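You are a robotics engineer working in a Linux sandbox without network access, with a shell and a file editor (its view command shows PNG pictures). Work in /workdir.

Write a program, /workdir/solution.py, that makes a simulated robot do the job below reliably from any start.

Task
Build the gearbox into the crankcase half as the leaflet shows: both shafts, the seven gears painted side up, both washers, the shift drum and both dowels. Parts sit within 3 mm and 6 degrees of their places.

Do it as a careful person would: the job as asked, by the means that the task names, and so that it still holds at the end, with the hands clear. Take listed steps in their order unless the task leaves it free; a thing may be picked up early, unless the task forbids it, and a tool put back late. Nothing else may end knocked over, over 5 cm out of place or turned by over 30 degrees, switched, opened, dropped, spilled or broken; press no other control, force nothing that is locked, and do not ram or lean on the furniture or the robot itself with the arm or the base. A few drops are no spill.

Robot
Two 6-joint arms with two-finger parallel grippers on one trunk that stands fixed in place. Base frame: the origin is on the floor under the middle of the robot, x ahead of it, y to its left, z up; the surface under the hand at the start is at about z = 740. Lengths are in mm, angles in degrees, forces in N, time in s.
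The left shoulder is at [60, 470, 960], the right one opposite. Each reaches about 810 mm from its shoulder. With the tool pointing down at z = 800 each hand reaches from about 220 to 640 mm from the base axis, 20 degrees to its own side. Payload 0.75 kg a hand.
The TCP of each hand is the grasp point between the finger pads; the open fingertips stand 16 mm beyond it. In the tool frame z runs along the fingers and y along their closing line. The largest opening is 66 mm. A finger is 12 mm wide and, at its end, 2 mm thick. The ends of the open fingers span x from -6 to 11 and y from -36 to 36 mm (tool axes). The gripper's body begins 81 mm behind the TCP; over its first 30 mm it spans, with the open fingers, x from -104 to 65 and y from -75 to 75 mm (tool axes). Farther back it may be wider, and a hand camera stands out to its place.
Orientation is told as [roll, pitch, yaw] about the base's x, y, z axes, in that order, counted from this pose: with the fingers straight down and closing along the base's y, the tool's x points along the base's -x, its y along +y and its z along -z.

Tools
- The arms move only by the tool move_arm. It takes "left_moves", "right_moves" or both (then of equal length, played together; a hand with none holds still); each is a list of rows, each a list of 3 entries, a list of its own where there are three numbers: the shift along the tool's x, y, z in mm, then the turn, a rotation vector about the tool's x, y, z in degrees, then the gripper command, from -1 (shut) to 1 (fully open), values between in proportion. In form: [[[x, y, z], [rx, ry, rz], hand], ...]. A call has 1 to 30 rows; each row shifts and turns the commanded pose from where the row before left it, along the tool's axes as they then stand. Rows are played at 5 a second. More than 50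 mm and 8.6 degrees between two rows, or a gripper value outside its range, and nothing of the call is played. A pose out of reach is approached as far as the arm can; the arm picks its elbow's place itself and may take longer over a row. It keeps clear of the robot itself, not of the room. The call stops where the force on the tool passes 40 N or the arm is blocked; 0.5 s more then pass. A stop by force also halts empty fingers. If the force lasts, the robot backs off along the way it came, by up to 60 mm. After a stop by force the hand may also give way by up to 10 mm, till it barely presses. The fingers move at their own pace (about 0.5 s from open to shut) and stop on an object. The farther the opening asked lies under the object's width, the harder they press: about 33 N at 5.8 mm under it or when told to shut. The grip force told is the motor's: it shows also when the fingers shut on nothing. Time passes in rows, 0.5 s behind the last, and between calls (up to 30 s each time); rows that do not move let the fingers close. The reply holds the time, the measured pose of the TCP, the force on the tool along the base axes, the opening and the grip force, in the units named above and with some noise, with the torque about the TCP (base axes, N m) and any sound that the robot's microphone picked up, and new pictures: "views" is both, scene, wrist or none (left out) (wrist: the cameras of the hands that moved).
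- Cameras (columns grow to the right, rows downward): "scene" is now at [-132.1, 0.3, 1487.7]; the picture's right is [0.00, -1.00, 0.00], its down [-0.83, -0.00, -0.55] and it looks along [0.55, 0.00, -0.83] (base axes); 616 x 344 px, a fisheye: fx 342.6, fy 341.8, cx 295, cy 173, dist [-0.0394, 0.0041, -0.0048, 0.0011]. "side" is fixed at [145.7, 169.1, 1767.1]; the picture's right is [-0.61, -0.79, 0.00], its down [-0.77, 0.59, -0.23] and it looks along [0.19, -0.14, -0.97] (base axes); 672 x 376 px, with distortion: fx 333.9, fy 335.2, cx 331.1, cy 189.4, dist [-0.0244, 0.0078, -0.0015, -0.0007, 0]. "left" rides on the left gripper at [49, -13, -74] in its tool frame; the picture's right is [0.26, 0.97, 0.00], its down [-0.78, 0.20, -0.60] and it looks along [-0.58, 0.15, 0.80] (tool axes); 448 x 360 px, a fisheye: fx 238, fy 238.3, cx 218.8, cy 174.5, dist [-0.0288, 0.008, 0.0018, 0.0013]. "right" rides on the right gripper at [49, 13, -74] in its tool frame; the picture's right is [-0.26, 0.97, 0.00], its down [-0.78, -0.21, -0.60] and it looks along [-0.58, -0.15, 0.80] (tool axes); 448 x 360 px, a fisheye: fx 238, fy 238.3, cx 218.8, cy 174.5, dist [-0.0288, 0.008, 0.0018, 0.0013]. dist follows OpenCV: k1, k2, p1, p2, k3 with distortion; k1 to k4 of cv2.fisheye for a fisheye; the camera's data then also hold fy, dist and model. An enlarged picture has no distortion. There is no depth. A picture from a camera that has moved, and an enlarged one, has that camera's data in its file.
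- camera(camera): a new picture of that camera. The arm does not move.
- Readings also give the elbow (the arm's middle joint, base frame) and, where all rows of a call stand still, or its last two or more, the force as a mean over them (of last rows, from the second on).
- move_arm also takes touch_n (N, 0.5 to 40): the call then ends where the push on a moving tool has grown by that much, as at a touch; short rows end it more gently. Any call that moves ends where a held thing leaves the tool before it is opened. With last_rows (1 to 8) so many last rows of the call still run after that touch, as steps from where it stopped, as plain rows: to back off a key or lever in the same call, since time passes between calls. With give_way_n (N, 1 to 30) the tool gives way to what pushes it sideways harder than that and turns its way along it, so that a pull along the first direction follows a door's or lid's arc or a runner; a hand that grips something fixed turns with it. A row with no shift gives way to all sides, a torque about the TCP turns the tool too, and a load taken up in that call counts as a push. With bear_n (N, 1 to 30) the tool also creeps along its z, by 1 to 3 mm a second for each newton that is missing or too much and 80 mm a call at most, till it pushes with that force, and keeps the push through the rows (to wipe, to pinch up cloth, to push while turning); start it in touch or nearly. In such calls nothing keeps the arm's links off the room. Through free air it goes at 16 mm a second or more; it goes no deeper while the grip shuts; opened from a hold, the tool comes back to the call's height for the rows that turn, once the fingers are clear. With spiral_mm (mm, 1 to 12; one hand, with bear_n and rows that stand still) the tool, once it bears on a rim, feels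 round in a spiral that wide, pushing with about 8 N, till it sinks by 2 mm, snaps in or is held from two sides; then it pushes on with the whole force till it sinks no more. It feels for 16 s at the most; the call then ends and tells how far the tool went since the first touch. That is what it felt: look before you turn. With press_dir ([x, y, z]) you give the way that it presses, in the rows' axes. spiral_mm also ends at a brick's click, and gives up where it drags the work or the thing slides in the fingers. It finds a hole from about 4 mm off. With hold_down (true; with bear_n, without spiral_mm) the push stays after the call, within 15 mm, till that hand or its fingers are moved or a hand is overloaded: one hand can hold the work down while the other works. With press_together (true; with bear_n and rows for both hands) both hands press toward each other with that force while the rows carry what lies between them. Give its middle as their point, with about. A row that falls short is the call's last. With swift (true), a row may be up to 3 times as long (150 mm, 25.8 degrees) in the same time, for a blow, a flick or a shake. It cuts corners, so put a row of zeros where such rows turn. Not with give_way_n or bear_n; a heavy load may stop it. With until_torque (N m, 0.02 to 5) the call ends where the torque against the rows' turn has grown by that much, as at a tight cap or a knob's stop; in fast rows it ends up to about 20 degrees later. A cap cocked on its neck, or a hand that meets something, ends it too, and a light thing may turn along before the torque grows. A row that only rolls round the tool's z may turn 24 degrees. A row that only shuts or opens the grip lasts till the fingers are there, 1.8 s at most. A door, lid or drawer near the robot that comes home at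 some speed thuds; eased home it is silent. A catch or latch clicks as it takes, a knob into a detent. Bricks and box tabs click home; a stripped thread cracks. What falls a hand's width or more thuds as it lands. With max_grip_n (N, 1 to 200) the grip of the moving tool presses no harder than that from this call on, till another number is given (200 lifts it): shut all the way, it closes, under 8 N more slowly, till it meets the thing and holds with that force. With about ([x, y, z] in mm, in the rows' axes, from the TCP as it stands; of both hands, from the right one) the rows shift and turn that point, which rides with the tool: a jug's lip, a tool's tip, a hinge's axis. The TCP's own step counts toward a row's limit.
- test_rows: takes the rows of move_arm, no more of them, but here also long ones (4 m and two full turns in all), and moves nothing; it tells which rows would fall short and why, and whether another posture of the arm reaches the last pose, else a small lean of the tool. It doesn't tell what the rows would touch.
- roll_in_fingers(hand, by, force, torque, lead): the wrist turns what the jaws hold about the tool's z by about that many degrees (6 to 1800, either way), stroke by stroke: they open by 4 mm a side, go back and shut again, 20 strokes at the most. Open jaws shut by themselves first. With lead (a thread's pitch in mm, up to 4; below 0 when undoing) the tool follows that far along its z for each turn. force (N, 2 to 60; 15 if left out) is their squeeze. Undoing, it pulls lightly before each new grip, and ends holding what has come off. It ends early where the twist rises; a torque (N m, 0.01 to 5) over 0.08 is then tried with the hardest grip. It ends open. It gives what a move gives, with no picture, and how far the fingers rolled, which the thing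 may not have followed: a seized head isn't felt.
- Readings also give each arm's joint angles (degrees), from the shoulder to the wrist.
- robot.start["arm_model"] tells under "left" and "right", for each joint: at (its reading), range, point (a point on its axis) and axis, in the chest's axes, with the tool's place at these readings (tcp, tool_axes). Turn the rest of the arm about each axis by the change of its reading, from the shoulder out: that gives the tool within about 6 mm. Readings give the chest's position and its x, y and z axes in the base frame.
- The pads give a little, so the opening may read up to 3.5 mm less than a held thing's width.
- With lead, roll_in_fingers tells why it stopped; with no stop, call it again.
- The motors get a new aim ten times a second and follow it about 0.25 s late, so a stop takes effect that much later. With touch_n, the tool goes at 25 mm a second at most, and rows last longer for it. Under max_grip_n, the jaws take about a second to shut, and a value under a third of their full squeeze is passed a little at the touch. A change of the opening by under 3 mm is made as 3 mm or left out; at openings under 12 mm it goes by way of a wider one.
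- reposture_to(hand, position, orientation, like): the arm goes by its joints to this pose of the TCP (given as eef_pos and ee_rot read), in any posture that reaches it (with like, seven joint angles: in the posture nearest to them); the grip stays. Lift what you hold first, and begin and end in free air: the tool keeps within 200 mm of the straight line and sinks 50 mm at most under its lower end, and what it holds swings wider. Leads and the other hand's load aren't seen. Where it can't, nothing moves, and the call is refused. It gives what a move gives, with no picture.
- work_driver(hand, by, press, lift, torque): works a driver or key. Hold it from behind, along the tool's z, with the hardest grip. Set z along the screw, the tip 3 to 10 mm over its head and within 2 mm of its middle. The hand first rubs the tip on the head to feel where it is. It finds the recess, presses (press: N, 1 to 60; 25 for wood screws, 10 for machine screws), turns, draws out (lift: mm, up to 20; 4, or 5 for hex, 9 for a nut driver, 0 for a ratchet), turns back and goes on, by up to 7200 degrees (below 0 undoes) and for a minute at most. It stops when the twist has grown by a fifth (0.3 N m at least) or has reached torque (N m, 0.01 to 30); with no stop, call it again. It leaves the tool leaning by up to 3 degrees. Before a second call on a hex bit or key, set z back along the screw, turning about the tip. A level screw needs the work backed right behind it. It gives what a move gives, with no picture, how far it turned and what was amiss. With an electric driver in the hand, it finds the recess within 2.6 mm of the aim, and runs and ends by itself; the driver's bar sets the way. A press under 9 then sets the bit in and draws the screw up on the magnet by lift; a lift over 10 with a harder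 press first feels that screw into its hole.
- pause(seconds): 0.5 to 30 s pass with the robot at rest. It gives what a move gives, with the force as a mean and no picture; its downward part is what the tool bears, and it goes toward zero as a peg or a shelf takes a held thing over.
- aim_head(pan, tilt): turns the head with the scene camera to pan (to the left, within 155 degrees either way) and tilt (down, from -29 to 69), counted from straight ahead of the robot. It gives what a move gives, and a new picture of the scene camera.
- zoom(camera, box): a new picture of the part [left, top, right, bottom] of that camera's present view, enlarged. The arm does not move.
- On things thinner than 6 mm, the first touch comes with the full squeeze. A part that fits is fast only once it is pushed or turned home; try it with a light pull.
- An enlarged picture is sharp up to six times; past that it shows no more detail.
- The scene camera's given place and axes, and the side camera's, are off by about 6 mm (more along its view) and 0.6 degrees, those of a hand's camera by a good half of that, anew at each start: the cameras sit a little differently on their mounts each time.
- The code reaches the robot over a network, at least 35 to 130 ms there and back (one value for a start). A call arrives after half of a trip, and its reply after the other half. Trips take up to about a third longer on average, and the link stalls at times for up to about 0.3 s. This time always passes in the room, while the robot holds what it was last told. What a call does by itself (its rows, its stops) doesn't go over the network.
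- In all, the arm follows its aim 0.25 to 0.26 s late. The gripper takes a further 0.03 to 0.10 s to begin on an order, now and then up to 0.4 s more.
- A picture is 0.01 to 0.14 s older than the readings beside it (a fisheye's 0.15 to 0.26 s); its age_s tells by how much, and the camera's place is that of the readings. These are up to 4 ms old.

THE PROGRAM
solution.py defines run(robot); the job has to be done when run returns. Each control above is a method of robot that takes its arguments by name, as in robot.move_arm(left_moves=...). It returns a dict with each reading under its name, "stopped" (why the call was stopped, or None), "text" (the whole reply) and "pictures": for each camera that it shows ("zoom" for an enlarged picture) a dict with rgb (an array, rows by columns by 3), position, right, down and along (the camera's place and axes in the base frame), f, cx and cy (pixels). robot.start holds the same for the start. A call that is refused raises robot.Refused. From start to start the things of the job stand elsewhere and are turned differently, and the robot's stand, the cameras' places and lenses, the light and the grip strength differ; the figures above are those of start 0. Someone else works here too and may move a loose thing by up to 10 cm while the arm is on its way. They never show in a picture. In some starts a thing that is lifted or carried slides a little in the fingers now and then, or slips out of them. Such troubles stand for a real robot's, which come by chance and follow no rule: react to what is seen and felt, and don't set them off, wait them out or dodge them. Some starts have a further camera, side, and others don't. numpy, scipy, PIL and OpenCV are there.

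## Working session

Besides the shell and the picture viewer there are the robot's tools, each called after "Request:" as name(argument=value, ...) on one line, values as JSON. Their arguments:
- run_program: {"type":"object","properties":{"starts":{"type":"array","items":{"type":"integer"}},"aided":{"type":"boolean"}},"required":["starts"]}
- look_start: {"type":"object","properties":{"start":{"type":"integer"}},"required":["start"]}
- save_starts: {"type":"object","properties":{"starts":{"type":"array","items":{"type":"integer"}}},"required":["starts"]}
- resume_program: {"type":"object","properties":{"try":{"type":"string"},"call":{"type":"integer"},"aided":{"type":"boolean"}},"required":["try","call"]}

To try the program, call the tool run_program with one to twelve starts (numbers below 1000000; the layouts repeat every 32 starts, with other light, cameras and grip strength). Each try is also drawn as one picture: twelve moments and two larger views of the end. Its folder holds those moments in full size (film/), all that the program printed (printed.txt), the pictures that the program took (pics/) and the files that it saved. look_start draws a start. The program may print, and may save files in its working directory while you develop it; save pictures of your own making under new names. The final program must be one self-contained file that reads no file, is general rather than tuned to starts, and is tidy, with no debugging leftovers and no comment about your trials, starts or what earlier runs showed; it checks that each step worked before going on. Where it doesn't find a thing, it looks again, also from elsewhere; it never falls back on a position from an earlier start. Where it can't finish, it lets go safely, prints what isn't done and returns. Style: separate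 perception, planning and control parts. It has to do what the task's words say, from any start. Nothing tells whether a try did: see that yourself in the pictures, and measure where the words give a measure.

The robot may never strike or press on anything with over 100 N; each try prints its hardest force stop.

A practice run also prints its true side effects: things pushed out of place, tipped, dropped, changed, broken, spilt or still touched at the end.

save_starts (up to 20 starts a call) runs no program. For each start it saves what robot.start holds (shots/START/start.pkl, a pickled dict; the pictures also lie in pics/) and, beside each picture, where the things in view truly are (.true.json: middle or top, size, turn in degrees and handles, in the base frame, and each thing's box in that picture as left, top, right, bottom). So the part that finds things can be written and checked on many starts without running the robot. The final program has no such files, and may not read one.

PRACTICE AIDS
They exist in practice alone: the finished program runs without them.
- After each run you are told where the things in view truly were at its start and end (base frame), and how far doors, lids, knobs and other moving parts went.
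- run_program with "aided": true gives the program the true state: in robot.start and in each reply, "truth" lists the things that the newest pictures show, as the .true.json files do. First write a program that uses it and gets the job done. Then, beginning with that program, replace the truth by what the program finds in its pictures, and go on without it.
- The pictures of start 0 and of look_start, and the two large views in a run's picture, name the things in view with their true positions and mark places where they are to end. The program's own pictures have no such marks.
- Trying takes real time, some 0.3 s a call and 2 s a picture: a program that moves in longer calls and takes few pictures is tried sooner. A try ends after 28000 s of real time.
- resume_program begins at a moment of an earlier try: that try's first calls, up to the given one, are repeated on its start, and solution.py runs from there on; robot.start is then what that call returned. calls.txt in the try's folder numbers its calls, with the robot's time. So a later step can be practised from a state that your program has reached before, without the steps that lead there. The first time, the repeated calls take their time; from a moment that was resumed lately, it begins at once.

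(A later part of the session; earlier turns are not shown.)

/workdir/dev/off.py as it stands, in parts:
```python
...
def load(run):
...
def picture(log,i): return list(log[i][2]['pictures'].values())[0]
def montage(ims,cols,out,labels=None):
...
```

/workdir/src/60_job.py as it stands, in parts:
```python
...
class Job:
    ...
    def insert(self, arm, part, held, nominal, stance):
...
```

```bash
cd /workdir; cat src/40_planning.py src/50_control.py
```

```text
# ======================================================================================
# Planning
# ======================================================================================

HOVER = 40.0
PARKED = np.array([-15.0, -28.0, 120.0, 0.0, 88.0, 0.0])
TILTS = (0, 7, -7, 14, -14, 20, -20, 26, -26, 32, -32, 38, 44, -40, 50, -48, 56, -56)


@dataclass
class Stance:
    """A pose of the tool at a part, the opening to come or go with, and how bad it is."""
    tool: Pose
    opening: float
    cost: float


def in_hand(height, tilt):
    """A part's pose in the tool's frame, pinched at this height with the tool at this tilt to it."""
    R = tool_turn(0, tilt).T
    return Pose(PINCH - R[:, 2] * height, R)


def tip_depth(tilt):
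    """How far the lowest corner of a fingertip lies under the pinch."""
    return (FINGERTIP - PINCH[2]) * math.cos(tilt * RAD) + 5.8 * abs(math.sin(tilt * RAD))


def grasps(shape):
    """Ways to hold a part: its pose in the tool's frame, its width there, and a cost."""
    for tilt in TILTS:
        for rank, (height, width) in enumerate(shape.grips):
            held = in_hand(max(height, tip_depth(tilt) + (0.0 if shape is WASHER else 1.2)), tilt)
            if shape is WASHER:
                held = held.shifted([np.clip(tilt / 5, -3, 3), 0, 0])
            if not shape.contains(held.local(HOUSING_POINTS), 6).any():
                touchy = 14 if shape is WASHER else 24 if shape.bore else 40
                yield held, width, (tilt / touchy) ** 2 + 0.2 * rank


def gripper_clearance(relief, tool, width):
    points = gripper_points(width)
    return relief.clearance(tool.apply(points), np.clip((FINGERTIP - 6 - points[:, 2]) / 40, 0, 1))


def strain(q):
    """A cost that grows towards the joints' limits."""
    room = np.minimum(q - JOINT_LOW, JOINT_HIGH - q)
    stretched = max(0, 52 - q[2]) / 22
    return float((np.maximum(0, 1 - room / 14) ** 2).sum() * 0.6 + stretched**2 + (q[3] / 90) ** 2 + (q[5] / 300) ** 2)


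CROWDING = {0: 6.0, 1.5: 2.0, 3: 0.8, 6: 0.25, 10: 0.08, 18: 0.0}


def best_stance(model, relief, pose, held, width, rise, gaps):
    """The best way for an arm to be at a part that has this pose and is held like this.

    The tool must also reach `rise` higher. gaps are the openings to try, on each side."""
    level = np.cross(UP, pose.axis)
    if norm(level) > 0.05:
        across = pose.R.T @ level
        pose = pose @ Pose(R=about_z(math.atan2(across[1], across[0]) / RAD))
    options = []
    for spin in range(0, 360, 10):
        tool = pose @ Pose(R=about_z(spin)) @ held.inverse()
        roll = abs(tool.R[2, 1])
        if tool.axis[2] > -0.45 or roll > 0.35:
            continue
        postures = [model.joints(tool.raised(height)) for height in (0, rise)]
        if all(within_limits(q, 2) for q in postures):
            options.append((np.mean([strain(q) for q in postures]) + 8 * roll, spin, tool))
    best = None
    for cost, _, tool in sorted(options):
        if best and cost >= best.cost:
            break
        for rank, gap in enumerate(gaps):
            opening = min(OPEN, width + 2 * gap)
            total = cost + 0.4 * rank + CROWDING.get(gripper_clearance(relief, tool, opening), np.inf)
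            if total < (best.cost if best else np.inf):
                best = Stance(tool, opening, total)
    return best


def pick_stance(model, relief, part, held, width):
    top = part.pose.apply(part.shape.hull)[:, 2].max() - part.pose.apply(held.local(PINCH))[2]
    return best_stance(model, relief, part.pose, held, width, max(top, 0) + HOVER, (7, 3.5))


def seat_stance(model, relief, part, held, width):
    """Like best_stance at the part's seat; a gear or washer may be let go of on the way down."""
    best, depth = None, part.mouth - part.seat.p[2]
    for drop in (0, 4, 10, 20, 35, 50) if part.carrier else (0,):
        if drop > max(0, depth - 12) or (best and best.cost <= drop / 20):
            break
        stance = best_stance(model, relief, part.seat.raised(drop), held, width, depth - drop + 25, (3,))
        if stance and (not best or stance.cost + drop / 20 < best.cost):
            best = Stance(stance.tool, stance.opening, stance.cost + drop / 20)
    return best


def straight(model, start, end, step=20.0):
    """Postures along a straight line of the tool, without the first; None if one is out of reach."""
    change = start.change_to(end)
    count = int(max(norm(change[:3]) / step, norm(change[3:]) / 5)) + 1
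    postures = [model.joints(start.towards(end, (k + 1) / count)) for k in range(count)]
    return postures if all(within_limits(q, -4) for q in postures) else None


def lifted(model, tool, level):
    """The tool's pose at a height of at least `level`, drawn in as far as reach demands."""
    inward = unit((model.foot.p - tool.p) * [1, 1, 0])
    for retreat in range(0, 130, 10):
        pose = tool.raised(max(0, level - tool.p[2])).shifted(inward * retreat)
        if within_limits(model.joints(pose), -4):
            return pose
    return None


def route(model, relief, q_start, q_end, points):
    """Postures that take the tool up, across and down, clear of everything; None if there are none.

    points are those of the gripper and of what it holds, in the tool's frame."""
    start, end = model.tool(q_start), model.tool(q_end)
    for level in np.arange(min(start.p[2], end.p[2]), 1100, 12):
        high_start, high_end = lifted(model, start, level), lifted(model, end, level)
        if high_start is None or high_end is None:
            continue
        up, down = straight(model, start, high_start, 30), straight(model, end, high_end, 30)
        if up is None or down is None:
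            continue
        count = int(np.abs((down[-1] - up[-1]) * [1, 1, 1, 0.4, 0.4, 0.25]).max() / 1.5) + 2
        across = np.linspace(up[-1], down[-1], count)
        if all((placed[:, 2] - 18 > relief.height(placed, 18)).all()
               for placed in (model.tool(q).apply(points) for q in across)):
            postures = [q_start, *up, *down[::-1], q_end]
            return [b for a, b in zip(postures, postures[1:]) if np.abs(b - a).max() > 0.3] or [q_end]
    return None


def viewpoints(model, relief, target, distance, seed):
    """Postures from which the hand's camera sees the target from about this far, with their slant."""
    rng, points = np.random.default_rng(seed), gripper_points(OPEN)[::7]
    for _ in range(500):
        gaze = unit(circle(360)[rng.integers(360)] * rng.uniform(0, 1) - UP)
        R = swing(-UP, gaze) @ about_z(rng.uniform(0, 360)) @ FINGERS_DOWN @ about_y(rng.uniform(5, 20))
        tool = Pose(target - gaze * distance * rng.uniform(0.8, 1.2) - R @ model.mount.p, R)
        q = model.joints(tool)
        if within_limits(q, 5) and abs(q[3]) < 70:
            placed = tool.apply(points)
            if (placed[:, 2] - 40 > relief.height(placed, 18)).all():
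                yield q, angle_between(gaze, -UP)


def survey_posture(model, relief, q_now):
    """The posture near at hand from which a picture of the crankcase tells most about the arm."""
    def gain(q):
        H = model.sensitivity(q) / model.SCATTER[:, None]
        return np.linalg.slogdet(np.eye(6) + H @ model.covariance @ H.T)[1] - np.abs(q - q_now).max() / 200

    postures = [q for q, _ in viewpoints(model, relief, CASE_MIDDLE, 260, len(model.sightings))]
    return max((q for q in postures if model.tool(q).p[2] > 925), key=gain)


def lookout(model, relief, target, distance, seed=0):
    """The best posture for a look down on the target, and its cost."""
    options = [((slant / 20) ** 2 + strain(q), q) for q, slant in viewpoints(model, relief, target, distance, seed)]
    return min(options, key=lambda option: option[0], default=(np.inf, None))


# ======================================================================================
# Control
# ======================================================================================

class Trouble(Exception):
    """A step did not work out."""


class Halted(Trouble):
    """The robot ended a move before its last row."""


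class Lost(Trouble):
    """The part has left the fingers."""


class Arm:
    """One arm. It brings the true tool where it is wanted, though the joints are soft and stick.

    A joint rests at its command less a lead: its sag, its friction against the way it moves,
    and a bias, which is measured in free air."""
    SAG = np.array([0, 1.1, 0.57, 3.3, 2.5, 0])
    FRICTION = np.array([0.14, 0.42, 0.24, 0.12, 0.15, 0.16])
    FRICTION_BY_LOAD = np.array([0, 0.45, 0, 0, 0, 0])

    def __init__(self, robot, hand):
        self.robot, self.hand = robot, hand
        self.take(robot.start)
        self.command, self.bias, self.side = self.q, np.zeros(6), np.zeros(6)
        self.opening = OPEN
        self.held_width = None
        self.stated_mount = self.reading.inverse() @ stated_pose(robot.start["pictures"][hand])
        self.model = ArmModel(hand, Pose(), self.stated_mount)

    def take(self, reply):
        R = Rotation.from_euler("xyz", reply[self.hand + "_ee_rot"], degrees=True).as_matrix()
        self.reading = Pose(reply[self.hand + "_eef_pos"], R @ FINGERS_DOWN)
        self.q = inverse(self.hand, self.reading)
        self.angles = list(reply[self.hand + "_joint angles"])
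        self.width = reply[self.hand + "_width"]
        self.force = np.array(reply[self.hand + "_wrist_force"])

    @property
    def tool(self):
        return self.model.tool(self.q)

    def lead(self, q, side):
        tool, axes, pivots = forward(self.hand, q)
        load = np.zeros(6)
        for place, weight, borne_by in [(pivots[2], 1.0, 2), (pivots[4], 1.0, 4), (tool.along(-90), 1.2, 6)]:
            load[:borne_by] += weight / 1000 * (np.cross(UP, place - pivots) * axes).sum(1)[:borne_by]
        return self.bias - self.SAG * load + side * (self.FRICTION + self.FRICTION_BY_LOAD * np.abs(load))

    def anchor(self):
        """Makes the present pose the commanded one, for where the robot has chosen its own."""
        self.take(self.robot.pause(seconds=0.5))
        turn_angles = Rotation.from_matrix(self.reading.R @ FINGERS_DOWN).as_euler("xyz", degrees=True)
        self.command, self.side, self.bias = self.q, np.zeros(6), np.zeros(6)
        try:
            self.take(self.robot.reposture_to(hand=self.hand, position=self.reading.p.tolist(),
                                              orientation=turn_angles.tolist(), like=self.angles))
        except self.robot.Refused:
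            pass

    def play_rows(self, steps, **options):
        grip = float(np.clip(2 * self.opening / OPEN - 1, -1, 1))
        rows = [[step.p.tolist(), turn_vector(step.R).tolist(), grip] for step in steps]
        reply = self.robot.move_arm(**{self.hand + "_moves": rows}, **options)
        self.take(reply)
        return reply

    def check_hold(self):
        if self.held_width is not None and self.width < min(self.held_width - 5, self.held_width / 2):
            self.held_width = None
            raise Lost("it left the fingers")

    def send(self, commands, **options):
        """Commands these postures, one row each."""
        for first in range(0, len(commands), 30):
            batch = commands[first:first + 30]
            poses = [forward(self.hand, q)[0] for q in [self.command] + batch]
            reply = self.play_rows([a.inverse() @ b for a, b in zip(poses, poses[1:])], **options)
            self.command = batch[-1]
            if reply["stopped"] or "out of reach" in reply["text"]:
                self.anchor()
                self.check_hold()
                raise Halted(reply["stopped"] or "a pose was out of reach")
            self.check_hold()

    def rows_between(self, start, end, pace):
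        """Postures from one to another that lie near enough together to be rows."""
        count = 1
        while True:
            postures = np.linspace(start, end, count + 1)
            poses = [forward(self.hand, q)[0] for q in postures]
            steps = np.array([a.change_to(b) for a, b in zip(poses, poses[1:])])
            excess = max(norm(steps[:, :3], axis=1).max() / pace, norm(steps[:, 3:], axis=1).max() / 8)
            if excess <= 1:
                return list(postures[1:])
            count = max(count + 1, int(count * excess))

    def follow(self, postures, pace=40.0, still=0, push=None):
        """Goes through these postures. Without a push on the commands it is taken to be in free air."""
        commands, before = [self.command], self.q
        extra = np.zeros(6) if push is None else push
        if np.abs(postures[-1] - self.q).max() > 15:
            self.bias *= 0.3
        for q in postures:
            side = np.clip((q - before) / 0.04, -1, 1)
            if abs(side[1] - self.side[1]) > 0.7 and abs(side[1]) == 1:
                commands += self.rows_between(commands[-1], before + self.lead(before, side) + extra, 40)
            commands += self.rows_between(commands[-1], q + self.lead(q, side) + extra, pace)
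            before, self.side = q, side
        self.send(commands[1:] + commands[-1:] * still)
        if push is None:
            self.bias += 0.55 * np.abs(self.side) * np.clip(before - self.q, -1, 1)

    def correction(self, aim, point, height_matters, leeway, trifle=0.0):
        """The joints' change that brings a point of the tool to where the aim has it.

        A turn within the leeway is left. The shoulder sticks most, so it is not raised by a
        trifle; the other joints make up for it."""
        tool = self.tool
        miss = np.concatenate([aim.apply(point) - tool.apply(point), turn_vector(aim.R @ tool.R.T)])
        miss[3:] *= np.clip(1 - leeway / (norm(miss[3:]) + 1e-6), 0, 1)
        weights = np.array([10, 10, height_matters, 2.5, 2.5, 1.0])
        J = self.model.jacobian(self.q, tool.apply(point)) * weights[:, None]
        damping = np.full(6, 0.3)
        move = np.linalg.solve(J.T @ J + np.diag(damping), J.T @ (miss * weights))
        if -trifle < move[1] < trifle / 3:
            damping[1] = 1e6
            move = np.linalg.solve(J.T @ J + np.diag(damping), J.T @ (miss * weights))
        return move

    def miss(self, aim, point):
        return aim.apply(point) - self.tool.apply(point)

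    def settle(self, aim, point, sideways, height, rounds=8):
        """Brings a point of the tool to where the aim has it, in free air."""
        for _ in range(rounds):
            miss = self.miss(aim, point)
            if norm(miss[:2]) < sideways and abs(miss[2]) < height and angle_between(aim.axis, self.tool.axis) < 1.0:
                break
            self.follow([self.q + self.correction(aim, point, 1.5 / height, 0.4, 0.4)], pace=25)

    def slide(self, aim, point, step, force, near=0.7):
        """Takes a point of the tool straight up or down till it is near the aim, a step at a time.

        It gives up where it is stuck and pushes with this force. Returns the height that is left."""
        way, push, stuck = np.sign(self.miss(aim, point)[2]), np.zeros(6), 0
        for _ in range(60):
            left, pressure = way * self.miss(aim, point)[2], -way * self.force[2]
            if left < near or (stuck and pressure > force) or pressure > force + 12 or stuck > 7:
                break
            J = self.model.jacobian(self.q, self.tool.apply(point))
            push = np.linalg.solve(J.T @ J + 0.01 * np.eye(6), J.T @ (J @ push * [0.7, 0.7, 1, 0.7, 0.7, 0.7]))
            yielding = (J[2] ** 2 / JOINT_STIFFNESS).sum()
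            stride = min(left, step, yielding * (6 if pressure > force - 4 else 16))
            wanted = self.q + self.correction(aim.raised(-way * (left - stride)), point, 6, 1.2)
            self.follow([wanted], pace=8, push=push)
            push = push + 0.7 * (wanted - self.q)
            stuck = stuck + 1 if left - way * self.miss(aim, point)[2] < 0.4 * stride else 0
        return way * self.miss(aim, point)[2]

    def feel_in(self, width, force):
        """Lets the robot bear down and feel round for a hole."""
        reply = self.play_rows([Pose()], bear_n=force, spiral_mm=width, press_dir=(-UP @ self.tool.R).tolist())
        trace("felt", self.tool.p, [line for line in reply["text"].split("\n") if not line.startswith(("left", "right", "chest", "head"))])
        self.anchor()
        trace("anchored", self.tool.p)
        self.check_hold()

    def ease(self):
        """Takes the push off."""
        self.follow([self.q], push=np.zeros(6))

    def go_straight(self, goal, pace=25.0):
        postures = straight(self.model, self.tool, goal, 12)
        if postures is None:
            raise Trouble("the way is out of reach")
        self.follow(postures, pace)

    def rise(self, height):
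        self.go_straight(lifted(self.model, self.tool, self.tool.p[2] + height) or self.tool)

    def grip(self, opening, force=200):
        self.opening, self.held_width = opening, None
        self.send([self.command] * 2, max_grip_n=force)

    def picture(self, box=None):
        """A view from the hand's camera, placed by the arm's model."""
        if box is None:
            picture = self.robot.camera(camera=self.hand)["pictures"][self.hand]
        else:
            picture = self.robot.zoom(camera=self.hand, box=box)["pictures"]["zoom"]
        self.reading = stated_pose(picture) @ self.stated_mount.inverse()
        self.q = inverse(self.hand, self.reading)
        return View(picture, self.model.camera(self.q))
```

```bash
cd /workdir; cat src/60_job.py; echo ------; cat dev/rec.py dev/base.py dev/exp5.py dev/exp5b.py dev/exp9.py dev/off.py dev/fits.py dev/mk.sh
```

```text
# ======================================================================================
# The job
# ======================================================================================

def box_round(view, points, least):
    """A square of the picture, within its frame, that holds these points."""
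    pixels = view.project(points)
    low, high = pixels.min(0), pixels.max(0)
    half = min(max((high - low).max() / 2 + 6, least), view.size.min() / 2 - 1)
    middle = np.clip((low + high) / 2, half, view.size - 1 - half)
    return [int(v) for v in (*(middle - half), *(middle + half))]


class Job:
    def __init__(self, robot):
        self.robot = robot
        self.arms = {hand: Arm(robot, hand) for hand in SIDES}
        self.parts = gearbox()
        self.working = None

    def relief(self, without=None):
        return self.bench.with_parts([part for part in self.parts if part is not without])

    def set_up(self):
        for arm in self.arms.values():
            arm.anchor()
            arm.follow([PARKED])
        picture = self.robot.aim_head(pan=0, tilt=52)["pictures"]["scene"]
        base = find_case(View(picture, stated_pose(picture))).pose.inverse()
        self.scene = View(picture, base @ stated_pose(picture))
        box = box_round(self.scene, CASE_EDGES.points, 60)
        close = View(self.robot.zoom(camera="scene", box=box)["pictures"]["zoom"], self.scene.pose)
        self.scene.pose = locate_camera([close], stiffness(10, 10, 15, 0.7, 0.7, 0.7)).pose
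        self.bench = Relief.of_bench(base)
        for arm in self.arms.values():
            arm.model = ArmModel(arm.hand, base, arm.stated_mount)

    def travel(self, arm, q, part=None, held=None):
        points = gripper_points(arm.width)[::3]
        if part:
            points = np.vstack([points, held.apply(part.shape.hull)])
        postures = route(arm.model, self.relief(without=part), arm.q, q, points)
        if postures is None:
            raise Trouble("there is no free way")
        arm.follow(postures, pace=30 if part else 45, still=2)

    def use(self, arm):
        if self.working not in (None, arm):
            self.travel(self.working, PARKED)
        if arm is not self.working:
            self.working = arm
            if arm:
                arm.anchor()
        if arm and not arm.model.sightings:
            for _ in range(7):
                self.travel(arm, survey_posture(arm.model, self.relief(), arm.q))
                self.look(arm)

    def look(self, arm, part=None):
        """A picture from the hand's camera. Where the crankcase shows in it, the arm learns from it."""
        view = arm.picture()
        view.blockers = [Fingers(arm.tool, arm.width), *self.parts]
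        doubt = arm.model.doubt(arm.q)
        loose = stiffness(20, 20, 20, 5, 5, 5)
        if np.sqrt(np.diag(doubt)[3:]).max() > 0.4:
            fit = search_camera(view, loose)
        else:
            fit = locate_camera([view], np.linalg.inv(doubt))
            guess, view.pose = view.pose, fit.pose
            fit = locate_camera([view], loose, (2, 1.5))
            view.pose = guess
        trace("look", arm.hand, fit.matched, fit.expected, view.pose.change_to(fit.pose))
        if fit.matched > 50 and fit.share > 0.5:
            arm.model.learn(arm.q, fit)
        view.pose = arm.model.camera(arm.q)
        view.blockers = [Fingers(arm.tool, arm.width), self.bench, *(p for p in self.parts if p is not part)]
        return view

    def close_up(self, arm, view, part):
        skin = part.pose.apply(part.shape.hull)
        close = arm.picture(box_round(view, skin[view.framed(skin)], 40))
        close.blockers = view.blockers
        return close

    def measure(self, arm, part, span, **options):
        view = self.look(arm, part)
        fit = measure_resting([view], part.shape, part.pose, span, **options)
        first = fit
        part.pose, before = fit.pose, part.pose
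        close = self.close_up(arm, view, part)
        fit = measure_resting([close], part.shape, fit.pose, 1.5, **options)
        part.pose = fit.pose
        trace("measure", part.name, first.matched, first.expected, fit.matched, fit.expected, fit.pose.p, fit.pose.axis, "moved", fit.pose.p - before.p)
        show(part, close, fit.pose)
        return fit

    def measure_held(self, arm, part, held):
        part.pose = arm.tool @ held
        view = self.look(arm, part)
        part.pose = arm.tool @ held
        close = self.close_up(arm, view, part)
        fit = measure_held([close], part.shape, arm.tool, arm.tool @ held, 3)
        off_middle = arm.tool.local(fit.pose.along(fit.pose.local(arm.tool.apply(PINCH))[2]))[1]
        if fit.share > 0.5:
            arm.model.fingers = arm.model.fingers.shifted([0, 0.6 * off_middle, 0])
        now = arm.tool.inverse() @ fit.pose
        trace("held", part.name, fit.matched, fit.expected, "shift", now.p - held.p, "turn", turn_vector(swing(held.axis, now.axis)), "w", arm.width)
        show(part, close, fit.pose)
        return now

    def plan(self, part):
        relief, best = self.relief(without=part), (np.inf, None)
        for held, width, cost in grasps(part.shape):
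            for arm in self.arms.values():
                if cost >= best[0]:
                    continue
                pick = pick_stance(arm.model, relief, part, held, width)
                seat = pick and cost + pick.cost < best[0] and seat_stance(arm.model, relief, part, held, width)
                if seat and cost + pick.cost + seat.cost < best[0]:
                    best = (cost + pick.cost + seat.cost, (arm, held, width, pick, seat))
        trace("plan", part.name, best[0], best[1] and (best[1][0].hand, best[1][1].axis, best[1][1].p))
        if best[1] is None:
            raise Trouble("no grasp")
        return best[1]

    def pick(self, arm, part, stance):
        top = max(0, part.pose.apply(part.shape.hull)[:, 2].max() - stance.tool.apply(PINCH)[2])
        arm.opening = OPEN
        self.travel(arm, arm.model.joints(stance.tool.raised(top + HOVER)))
        before = part.pose
        self.measure(arm, part, 12)
        aim = stance.tool.shifted(part.pose.p - before.p)
        arm.opening = stance.opening
        arm.settle(aim.raised(top + 16), PINCH, 1.8, 6)
        if top > 12:
            arm.go_straight(aim.raised(10))
        arm.settle(aim.raised(6), PINCH, 0.9, 4)
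        left = arm.slide(aim.raised(-2.5 if part.shape is WASHER else 0), PINCH, 4 if part.shape is not WASHER else 2.5, 6, 0.9)
        trace("at part", left, arm.miss(aim, PINCH), arm.force)
        arm.grip(0)
        arm.held_width = arm.width
        trace("gripped", arm.width, arm.miss(aim, PINCH), arm.force)
        held = arm.tool.inverse() @ part.pose
        held = held.shifted([0, -held.apply(UP * held.local(PINCH)[2])[1], 0])
        if part.shape in (MAIN_SHAFT, COUNTERSHAFT):
            arm.slide(arm.tool.raised(17), held.p, 6, 22, 1.5)
        return held

    def insert(self, arm, part, held, nominal, stance):
        low = (stance.tool @ nominal).p[2]
        self.travel(arm, arm.model.joints(stance.tool.raised(part.mouth - low + 22)), part, held)
        held = self.measure_held(arm, part, held)
        target = part.seat.p.copy()
        if part.carrier:
            target[:2] = part.carrier.pose.along(part.carrier.shape.length)[:2]
        R = swing(stance.tool.R @ held.axis, UP) @ stance.tool.R
        aim = Pose(np.array([*target[:2], low]) - R @ held.p, R)
        depth = part.mouth - low
        arm.settle(aim.raised(depth + 10), held.p, 2.0, 5)
        arm.settle(aim.raised(depth + 4), held.p, 0.8 if part.carrier else 0.45, 2.5)
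        trace("over mouth", arm.miss(aim.raised(depth), held.p))
        left = arm.slide(aim.raised(max(0, depth - 6)), held.p, 3, 7, 1.5)
        trace("entered", left, arm.miss(aim, held.p), arm.force)
        if left > 2.5:
            arm.feel_in(3, 6)
            trace("after feeling", arm.miss(aim, held.p))
        if arm.miss(aim, held.p)[2] < -2:
            left = arm.slide(aim.raised(0 if part.carrier else -6), held.p, 12 if part.carrier else 4, 10, 2)
        trace("down", left, arm.miss(aim, held.p), arm.force)
        if arm.force[2] > 6:
            arm.ease()
        arm.grip(stance.opening)
        part.pose = Pose([*target[:2], part.seat.p[2]])
        top = max(part.mouth, part.pose.along(part.shape.length)[2])
        arm.rise(top - arm.tool.apply(PINCH)[2] + 25)
        arm.grip(OPEN)
        self.measure(arm, part, 2, tilt=1, lift=3)
        trace("seat miss", part.pose.p - part.seat.p)


------
# ---- development only: records all calls, so that a try can be replayed offline ----
import pickle as _pickle, time as _time, traceback as _tb
np.set_printoptions(linewidth=200, suppress=True, precision=2)
_TRACE = open('trace.txt', 'w')
def _strip(r):
    r = dict(r)
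    r['pictures'] = {n: {k: v for k, v in p.items() if k != 'rgb'} for n, p in r.get('pictures', {}).items()}
    return r
class Recorder:
    def __init__(s, robot):
        s._r = robot; s.start = robot.start; s.Refused = robot.Refused
        s.log = [('start', {}, _strip(robot.start))]; s.notes = []; s.truth = {}; s.t0 = _time.time()
        s._truth(robot.start)
    def _truth(s, r):
        if r.get('truth'): s.truth = r['truth']
    def __getattr__(s, name):
        def call(**k):
            try: r = getattr(s._r, name)(**k)
            except s.Refused as e:
                s.log.append((name, k, {'refused': str(e)})); trace('REFUSED', name, e); raise
            s.log.append((name, k, _strip(r))); s._truth(r)
            if r.get('stopped'): trace('STOPPED', r['stopped'])
            return r
        return call
    def note(s, *a): s.notes.append((len(s.log) - 1,) + a)
    def save(s): _pickle.dump((s.log, s.notes), open('log.pkl', 'wb'))
REC = None
def trace(*a):
    print(f'{len(REC.log)-1:4d}', *a, file=_TRACE); _TRACE.flush()
def run(robot):
    global REC
    REC = Recorder(robot)
    try: main(REC)
    except Exception: print(_tb.format_exc()[-1500:]); trace(_tb.format_exc())
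    finally: REC.save(); print('calls', len(REC.log), 'real', round(_time.time() - REC.t0), 'cpu', round(_time.process_time()))
def show(part, view, pose):
    REC.note('fit', part.name, view.pose.p, view.pose.R, pose.p, pose.R, view.project(visible_edges(part.shape, view, pose).points))
def true_poses(job, truth):
    T = {t['name']: np.array(t['centre']) for t in truth}
    O = T['main shaft'] * [1,1,0] + [-85.0, 188.8, 0]
    left = list(truth)
    for part in job.parts:
        key = {'gear': part.name.replace(' gear', ' marked gear'), 'washer': 'thrust washer', 'dowel': 'case dowel'}.get(part.name.split()[-1], part.name)
        c = [t for t in left if t['name'] == key]
        if not c: trace('no truth', part.name); continue
        t = max(c, key=lambda t: t['centre'][1]); left.remove(t)
        part.pose = Pose([*(np.array(t['centre']) - O)[:2], t['foot_top_z'][0]])
    return O
_follow = Arm.follow
def follow(s, postures, *a, **k):
    try: _follow(s, postures, *a, **k)
    finally: trace('    move', len(postures), s.tool.p, 'miss', s.model.tool(postures[-1]).p - s.tool.p, 'F', s.force, 'lead', s.command - s.q, 'w', s.width)
Arm.follow = follow
def show(part, view, pose):
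    REC.note('fit', part.name, view.pose.p, view.pose.R, pose.p, pose.R, view.project(visible_edges(part.shape, view, pose).points))
def true_poses(job, truth):
    T = {t['name']: np.array(t['centre']) for t in truth}
    O = T['main shaft'] * [1,1,0] + [-85.0, 188.8, 0]
    left = list(truth)
    for part in job.parts:
        key = {'gear': part.name.replace(' gear', ' marked gear'), 'washer': 'thrust washer', 'dowel': 'case dowel'}.get(part.name.split()[-1], part.name)
        c = [t for t in left if t['name'] == key]
        if not c: trace('no truth', part.name); continue
        t = max(c, key=lambda t: t['centre'][1]); left.remove(t)
        part.pose = Pose([*(np.array(t['centre']) - O)[:2], t['foot_top_z'][0]])
    return O
_follow = Arm.follow
def follow(s, postures, *a, **k):
    try: _follow(s, postures, *a, **k)
    finally: trace('    move', len(postures), s.tool.p, 'miss', s.model.tool(postures[-1]).p - s.tool.p, 'F', s.force, 'lead', s.command - s.q)
Arm.follow = follow
def main(robot):
    job = Job(robot); truth = robot.start['truth']; job.set_up()
    truth = list({(t['name'], tuple(t['centre'])): t for t in list(truth) + list(robot.truth)}.values())
    true_poses(job, truth)
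    job.bench.fill(rectangle(165, 420, -300, 160), 850); job.bench.fill(rectangle(230, 420, -300, 160), 1000)
    for p in job.parts[9:11]: p.seat.p[2] = 766 + (18 if 'counter' in p.name else 33)
    for part in [p for n in ONLY for p in job.parts if p.name == n and p.pose is not None]:
        try:
            arm, nominal, width, pick, seat = job.plan(part); job.use(arm)
            held = job.pick(arm, part, pick)
            job.insert(arm, part, held, nominal, seat)
        except Trouble as e:
            trace('TROUBLE', e); print(part.name, e)
            if isinstance(e, Halted): return
            arm.grip(OPEN)
    job.use(None)
ONLY = ['left dowel', 'right dowel', 'shift drum', 'countershaft', "countershaft's washer", 'main shaft', "main shaft's washer"]
LOOKOUTS = [(-140, 200), (70, 225), (135, 20), (-150, -20), (-130, -250), (110, -240)]
def main(robot):
    job = Job(robot); ALL = list(robot.start['truth']); job.set_up(); ALL += robot.truth
    REC.note('scene', job.scene.pose.p, job.scene.pose.R, job.arms['left'].model.stated_foot.p, job.arms['left'].model.stated_foot.R)
    for x in (-213, -10):
        for y in (-360, -141, 79):
            box = box_round(job.scene, grid([x, x + 205], [y, y + 219], [740, 790]), 40)
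            robot.zoom(camera='scene', box=box); REC.note('tile', x, y); ALL += robot.truth
    truth = list({(t['name'], tuple(t['centre'])): t for t in ALL}.values())
    true_poses(job, truth)
    for x in range(135, 420, 5): job.bench.fill(rectangle(x, x + 6, -300, 290), min(1005, 750 + 2 * (x - 135)))
    for xy in LOOKOUTS:
        target = np.array([*xy, 745.0])
        (cost, q), arm = min(((lookout(a.model, job.relief(), target, 270), a) for a in job.arms.values()), key=lambda o: o[0][0])
        if q is None: continue
        job.use(arm)
        cost, q = lookout(arm.model, job.relief(), target, 270)
        job.travel(arm, q); view = job.look(arm); ALL += robot.truth
        REC.note('view', xy, view.pose.p, view.pose.R, arm.tool.p, arm.tool.R, arm.width); trace('lookout', xy, cost)
        pts = target + grid([-100, 100], [-120, 120], [0]); 
        close = arm.picture(box_round(view, pts, 40)); ALL += robot.truth
        REC.note('view', xy, close.pose.p, close.pose.R, arm.tool.p, arm.tool.R, arm.width)
    truth = list({(t['name'], tuple(t['centre'])): t for t in ALL}.values())
    REC.note('truth', truth)
    O = true_poses(job, truth)
    d = [t for t in truth if t['name'] == 'shift drum'][0]
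    if d['tilt'] > 5:
        target = np.array(d['centre']) - O; arm = job.arms['right']; job.use(arm)
        for seed in range(4):
            qs = list(viewpoints(arm.model, job.relief(), target, 190, seed))
            if not qs: continue
            job.travel(arm, qs[0][0]); view = job.look(arm)
            close = arm.picture(box_round(view, target + grid([-40, 40], [-40, 40], [0]), 40))
            REC.note('drum', target, close.pose.p, close.pose.R, arm.tool.p, arm.tool.R, arm.width)
"""offline helpers"""
import glob,pickle,os,re,sys,json
import numpy as np, cv2
np.set_printoptions(linewidth=200,suppress=True,precision=2)
def source(pat='src/*.py'): return ''.join(open(f).read() for f in sorted(glob.glob('/workdir/'+pat)))
class Pic(dict):
    def __missing__(s,k):
        if k=='rgb': return cv2.imread(s['file'])[:,:,::-1].copy()
        raise KeyError(k)
def load(run):
    d=glob.glob(f'/workdir/runs/{run}*')[0] if not os.path.isdir(run) else run
    log,notes=pickle.load(open(d+'/log.pkl','rb'))
    files={}
    for f in sorted(glob.glob(d+'/pics/*.png'),key=lambda f:int(os.path.basename(f).split('_')[0])):
        files.setdefault(os.path.basename(f)[:-4].split('_')[1],[]).append(f)
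    for n,k,r in log:
        for name in list(r.get('pictures',{})):
            r['pictures'][name]=Pic(r['pictures'][name],file=files[name].pop(0) if files.get(name) else None)
    return log,notes
def picture(log,i): return list(log[i][2]['pictures'].values())[0]
def montage(ims,cols,out,labels=None):
    H=max(i.shape[0] for i in ims);W=max(i.shape[1] for i in ims); rows=(len(ims)+cols-1)//cols
    M=np.zeros((rows*H,cols*W,3),np.uint8)
    for k,i in enumerate(ims):
        i=np.ascontiguousarray(i)
        if labels is not None: cv2.putText(i,str(labels[k]),(3,14),0,0.5,(255,255,0),1)
        M[k//cols*H:k//cols*H+i.shape[0],k%cols*W:k%cols*W+i.shape[1]]=i
    cv2.imwrite('/workdir/view/'+out,M[:,:,::-1])
import sys; sys.path.insert(0,'/workdir/dev')
from off import *
# usage: fits.py pattern run[:lo:hi] ...
pat=sys.argv[1]; ims=[];labs=[]
for spec in sys.argv[2:]:
    run,*rg=spec.split(':'); lo,hi=(int(rg[0]),int(rg[1])) if rg else (0,10**9)
    log,notes=load('/workdir/runs/'+run)
    for n in notes:
        if n[1]=='fit' and lo<=n[0]<=hi and re.search(pat,n[2]):
            p=picture(log,n[0]); im=p['rgb'].copy()
            s=320/max(im.shape[:2]); im=cv2.resize(im,None,fx=s,fy=s,interpolation=cv2.INTER_AREA)
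            im=np.clip(im*(170/max(np.percentile(im.mean(2),97),90)),0,255).astype(np.uint8)
            for x,y in n[-1]: cv2.circle(im,(int(round((x+.5)*s-.5)),int(round((y+.5)*s-.5))),1,(255,0,255),-1)
            ims.append(im); labs.append(f'{run[9:]}:{n[0]} {n[2]}')
montage(ims[:24],6 if len(ims)>12 else 4,'fits.png',labs[:24]); print(len(ims))
#!/bin/bash
cd /workdir; cat src/*.py dev/rec.py "$@" > solution.py; python3 -m py_compile solution.py && python3 -m pyflakes solution.py 2>/dev/null | head
```

```bash
cd /workdir; cat > dev/f1.py <<'E'
import sys; sys.path.insert(0,'/workdir/dev')
from off import *
run=sys.argv[1]
log,notes=load('/workdir/runs/'+run)
ims=[];labs=[]
for n in notes:
    if n[1]=='tile':
        p=picture(log,n[0]); ims.append(p['rgb']); labs.append(str(n[2:]))
ims=[ims[k] for k in (5,4,3,2,1,0)]
montage(ims,3,'a.png',[labs[k] for k in (5,4,3,2,1,0)])
ims=[]
for n in notes:
    if n[1]=='view':
        p=picture(log,n[0]); ims.append(p['rgb'])
montage(ims,4,'b.png')
for n in notes:
    if n[1]=='truth':
        for t in n[2]: print(t)
E
python3 dev/f1.py 015_start4 | cut -c1-260 | head -40
```

```text
{'name': 'main shaft', 'centre': [550.0, -255.0, 803.0], 'size': [21.0, 21.0, 118.0], 'yaw': 90.0, 'tilt': 0, 'foot_top_z': [744.0, 862.0]}
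{'name': 'countershaft', 'centre': [500.0, -305.0, 795.0], 'size': [25.0, 25.0, 102.0], 'yaw': 90.0, 'tilt': 0, 'foot_top_z': [744.0, 846.0]}
{'name': 'red marked gear', 'centre': [540.0, 184.0, 748.0], 'size': [56.0, 56.0, 15.0], 'yaw': 92.0, 'tilt': 0, 'foot_top_z': [740.0, 755.0]}
{'name': 'yellow marked gear', 'centre': [443.0, 181.0, 748.0], 'size': [49.0, 49.0, 15.0], 'yaw': -5.0, 'tilt': 0, 'foot_top_z': [740.0, 755.0]}
{'name': 'green marked gear', 'centre': [453.0, 110.0, 748.0], 'size': [42.0, 42.0, 15.0], 'yaw': -7.0, 'tilt': 0, 'foot_top_z': [740.0, 755.0]}
{'name': 'blue marked gear', 'centre': [372.0, 179.0, 748.0], 'size': [36.0, 36.0, 15.0], 'yaw': 22.0, 'tilt': 0, 'foot_top_z': [740.0, 755.0]}
{'name': 'white marked gear', 'centre': [342.0, -27.0, 748.0], 'size': [27.0, 27.0, 15.0], 'yaw': 21.0, 'tilt': 0, 'foot_top_z': [740.0, 755.0]}
{'name': 'orange marked gear', 'centre': [285.0, 190.0, 748.0], 'size': [34.0, 34.0, 15.0], 'yaw': 95.0, 'tilt': 0, 'foot_top_z': [740.0, 755.0]}
{'name': 'purple marked gear', 'centre': [278.0, -4.0, 748.0], 'size': [41.0, 41.0, 15.0], 'yaw': 115.0, 'tilt': 0, 'foot_top_z': [740.0, 755.0]}
{'name': 'thrust washer', 'centre': [321.0, -142.0, 741.0], 'size': [28.0, 27.0, 2.0], 'yaw': 110.0, 'tilt': 0, 'foot_top_z': [740.0, 742.0]}
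{'name': 'case dowel', 'centre': [398.0, 114.0, 750.0], 'size': [10.0, 10.0, 20.0], 'yaw': 20.0, 'tilt': 0, 'foot_top_z': [740.0, 760.0]}
{'name': 'thrust washer', 'centre': [308.0, -342.0, 741.0], 'size': [28.0, 27.0, 2.0], 'yaw': 100.0, 'tilt': 0, 'foot_top_z': [740.0, 742.0]}
{'name': 'case dowel', 'centre': [557.0, -338.0, 750.0], 'size': [10.0, 10.0, 20.0], 'yaw': -97.0, 'tilt': 0, 'foot_top_z': [740.0, 760.0]}
{'name': 'shift drum', 'centre': [396.0, -245.0, 767.0], 'size': [35.0, 35.0, 91.0], 'yaw': 0.0, 'tilt': 90, 'foot_top_z': [744.0, 791.0]}
{'name': 'yellow bullet plug', 'centre': [374.0, -436.0, 746.0], 'size': [12.0, 12.0, 40.0], 'yaw': 0.0, 'tilt': 90, 'foot_top_z': [738.0, 753.0]}
{'name': 'red bullet plug', 'centre': [302.0, -436.0, 746.0], 'size': [12.0, 12.0, 40.0], 'yaw': 0.0, 'tilt': 90, 'foot_top_z': [738.0, 753.0]}
{'name': 'white bullet plug', 'centre': [338.0, -466.0, 746.0], 'size': [12.0, 12.0, 40.0], 'yaw': 0.0, 'tilt': 90, 'foot_top_z': [738.0, 753.0]}
{'name': 'gearbox leaflet', 'centre': [739.0, -21.0, 873.0], 'size': [420.0, 193.0, 265.0], 'yaw': -84.0, 'tilt': 0, 'foot_top_z': [740.0, 1005.0]}
{'name': 'green bullet plug', 'centre': [410.0, -486.0, 746.0], 'size': [12.0, 12.0, 40.0], 'yaw': 0.0, 'tilt': 90, 'foot_top_z': [738.0, 753.0]}
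```

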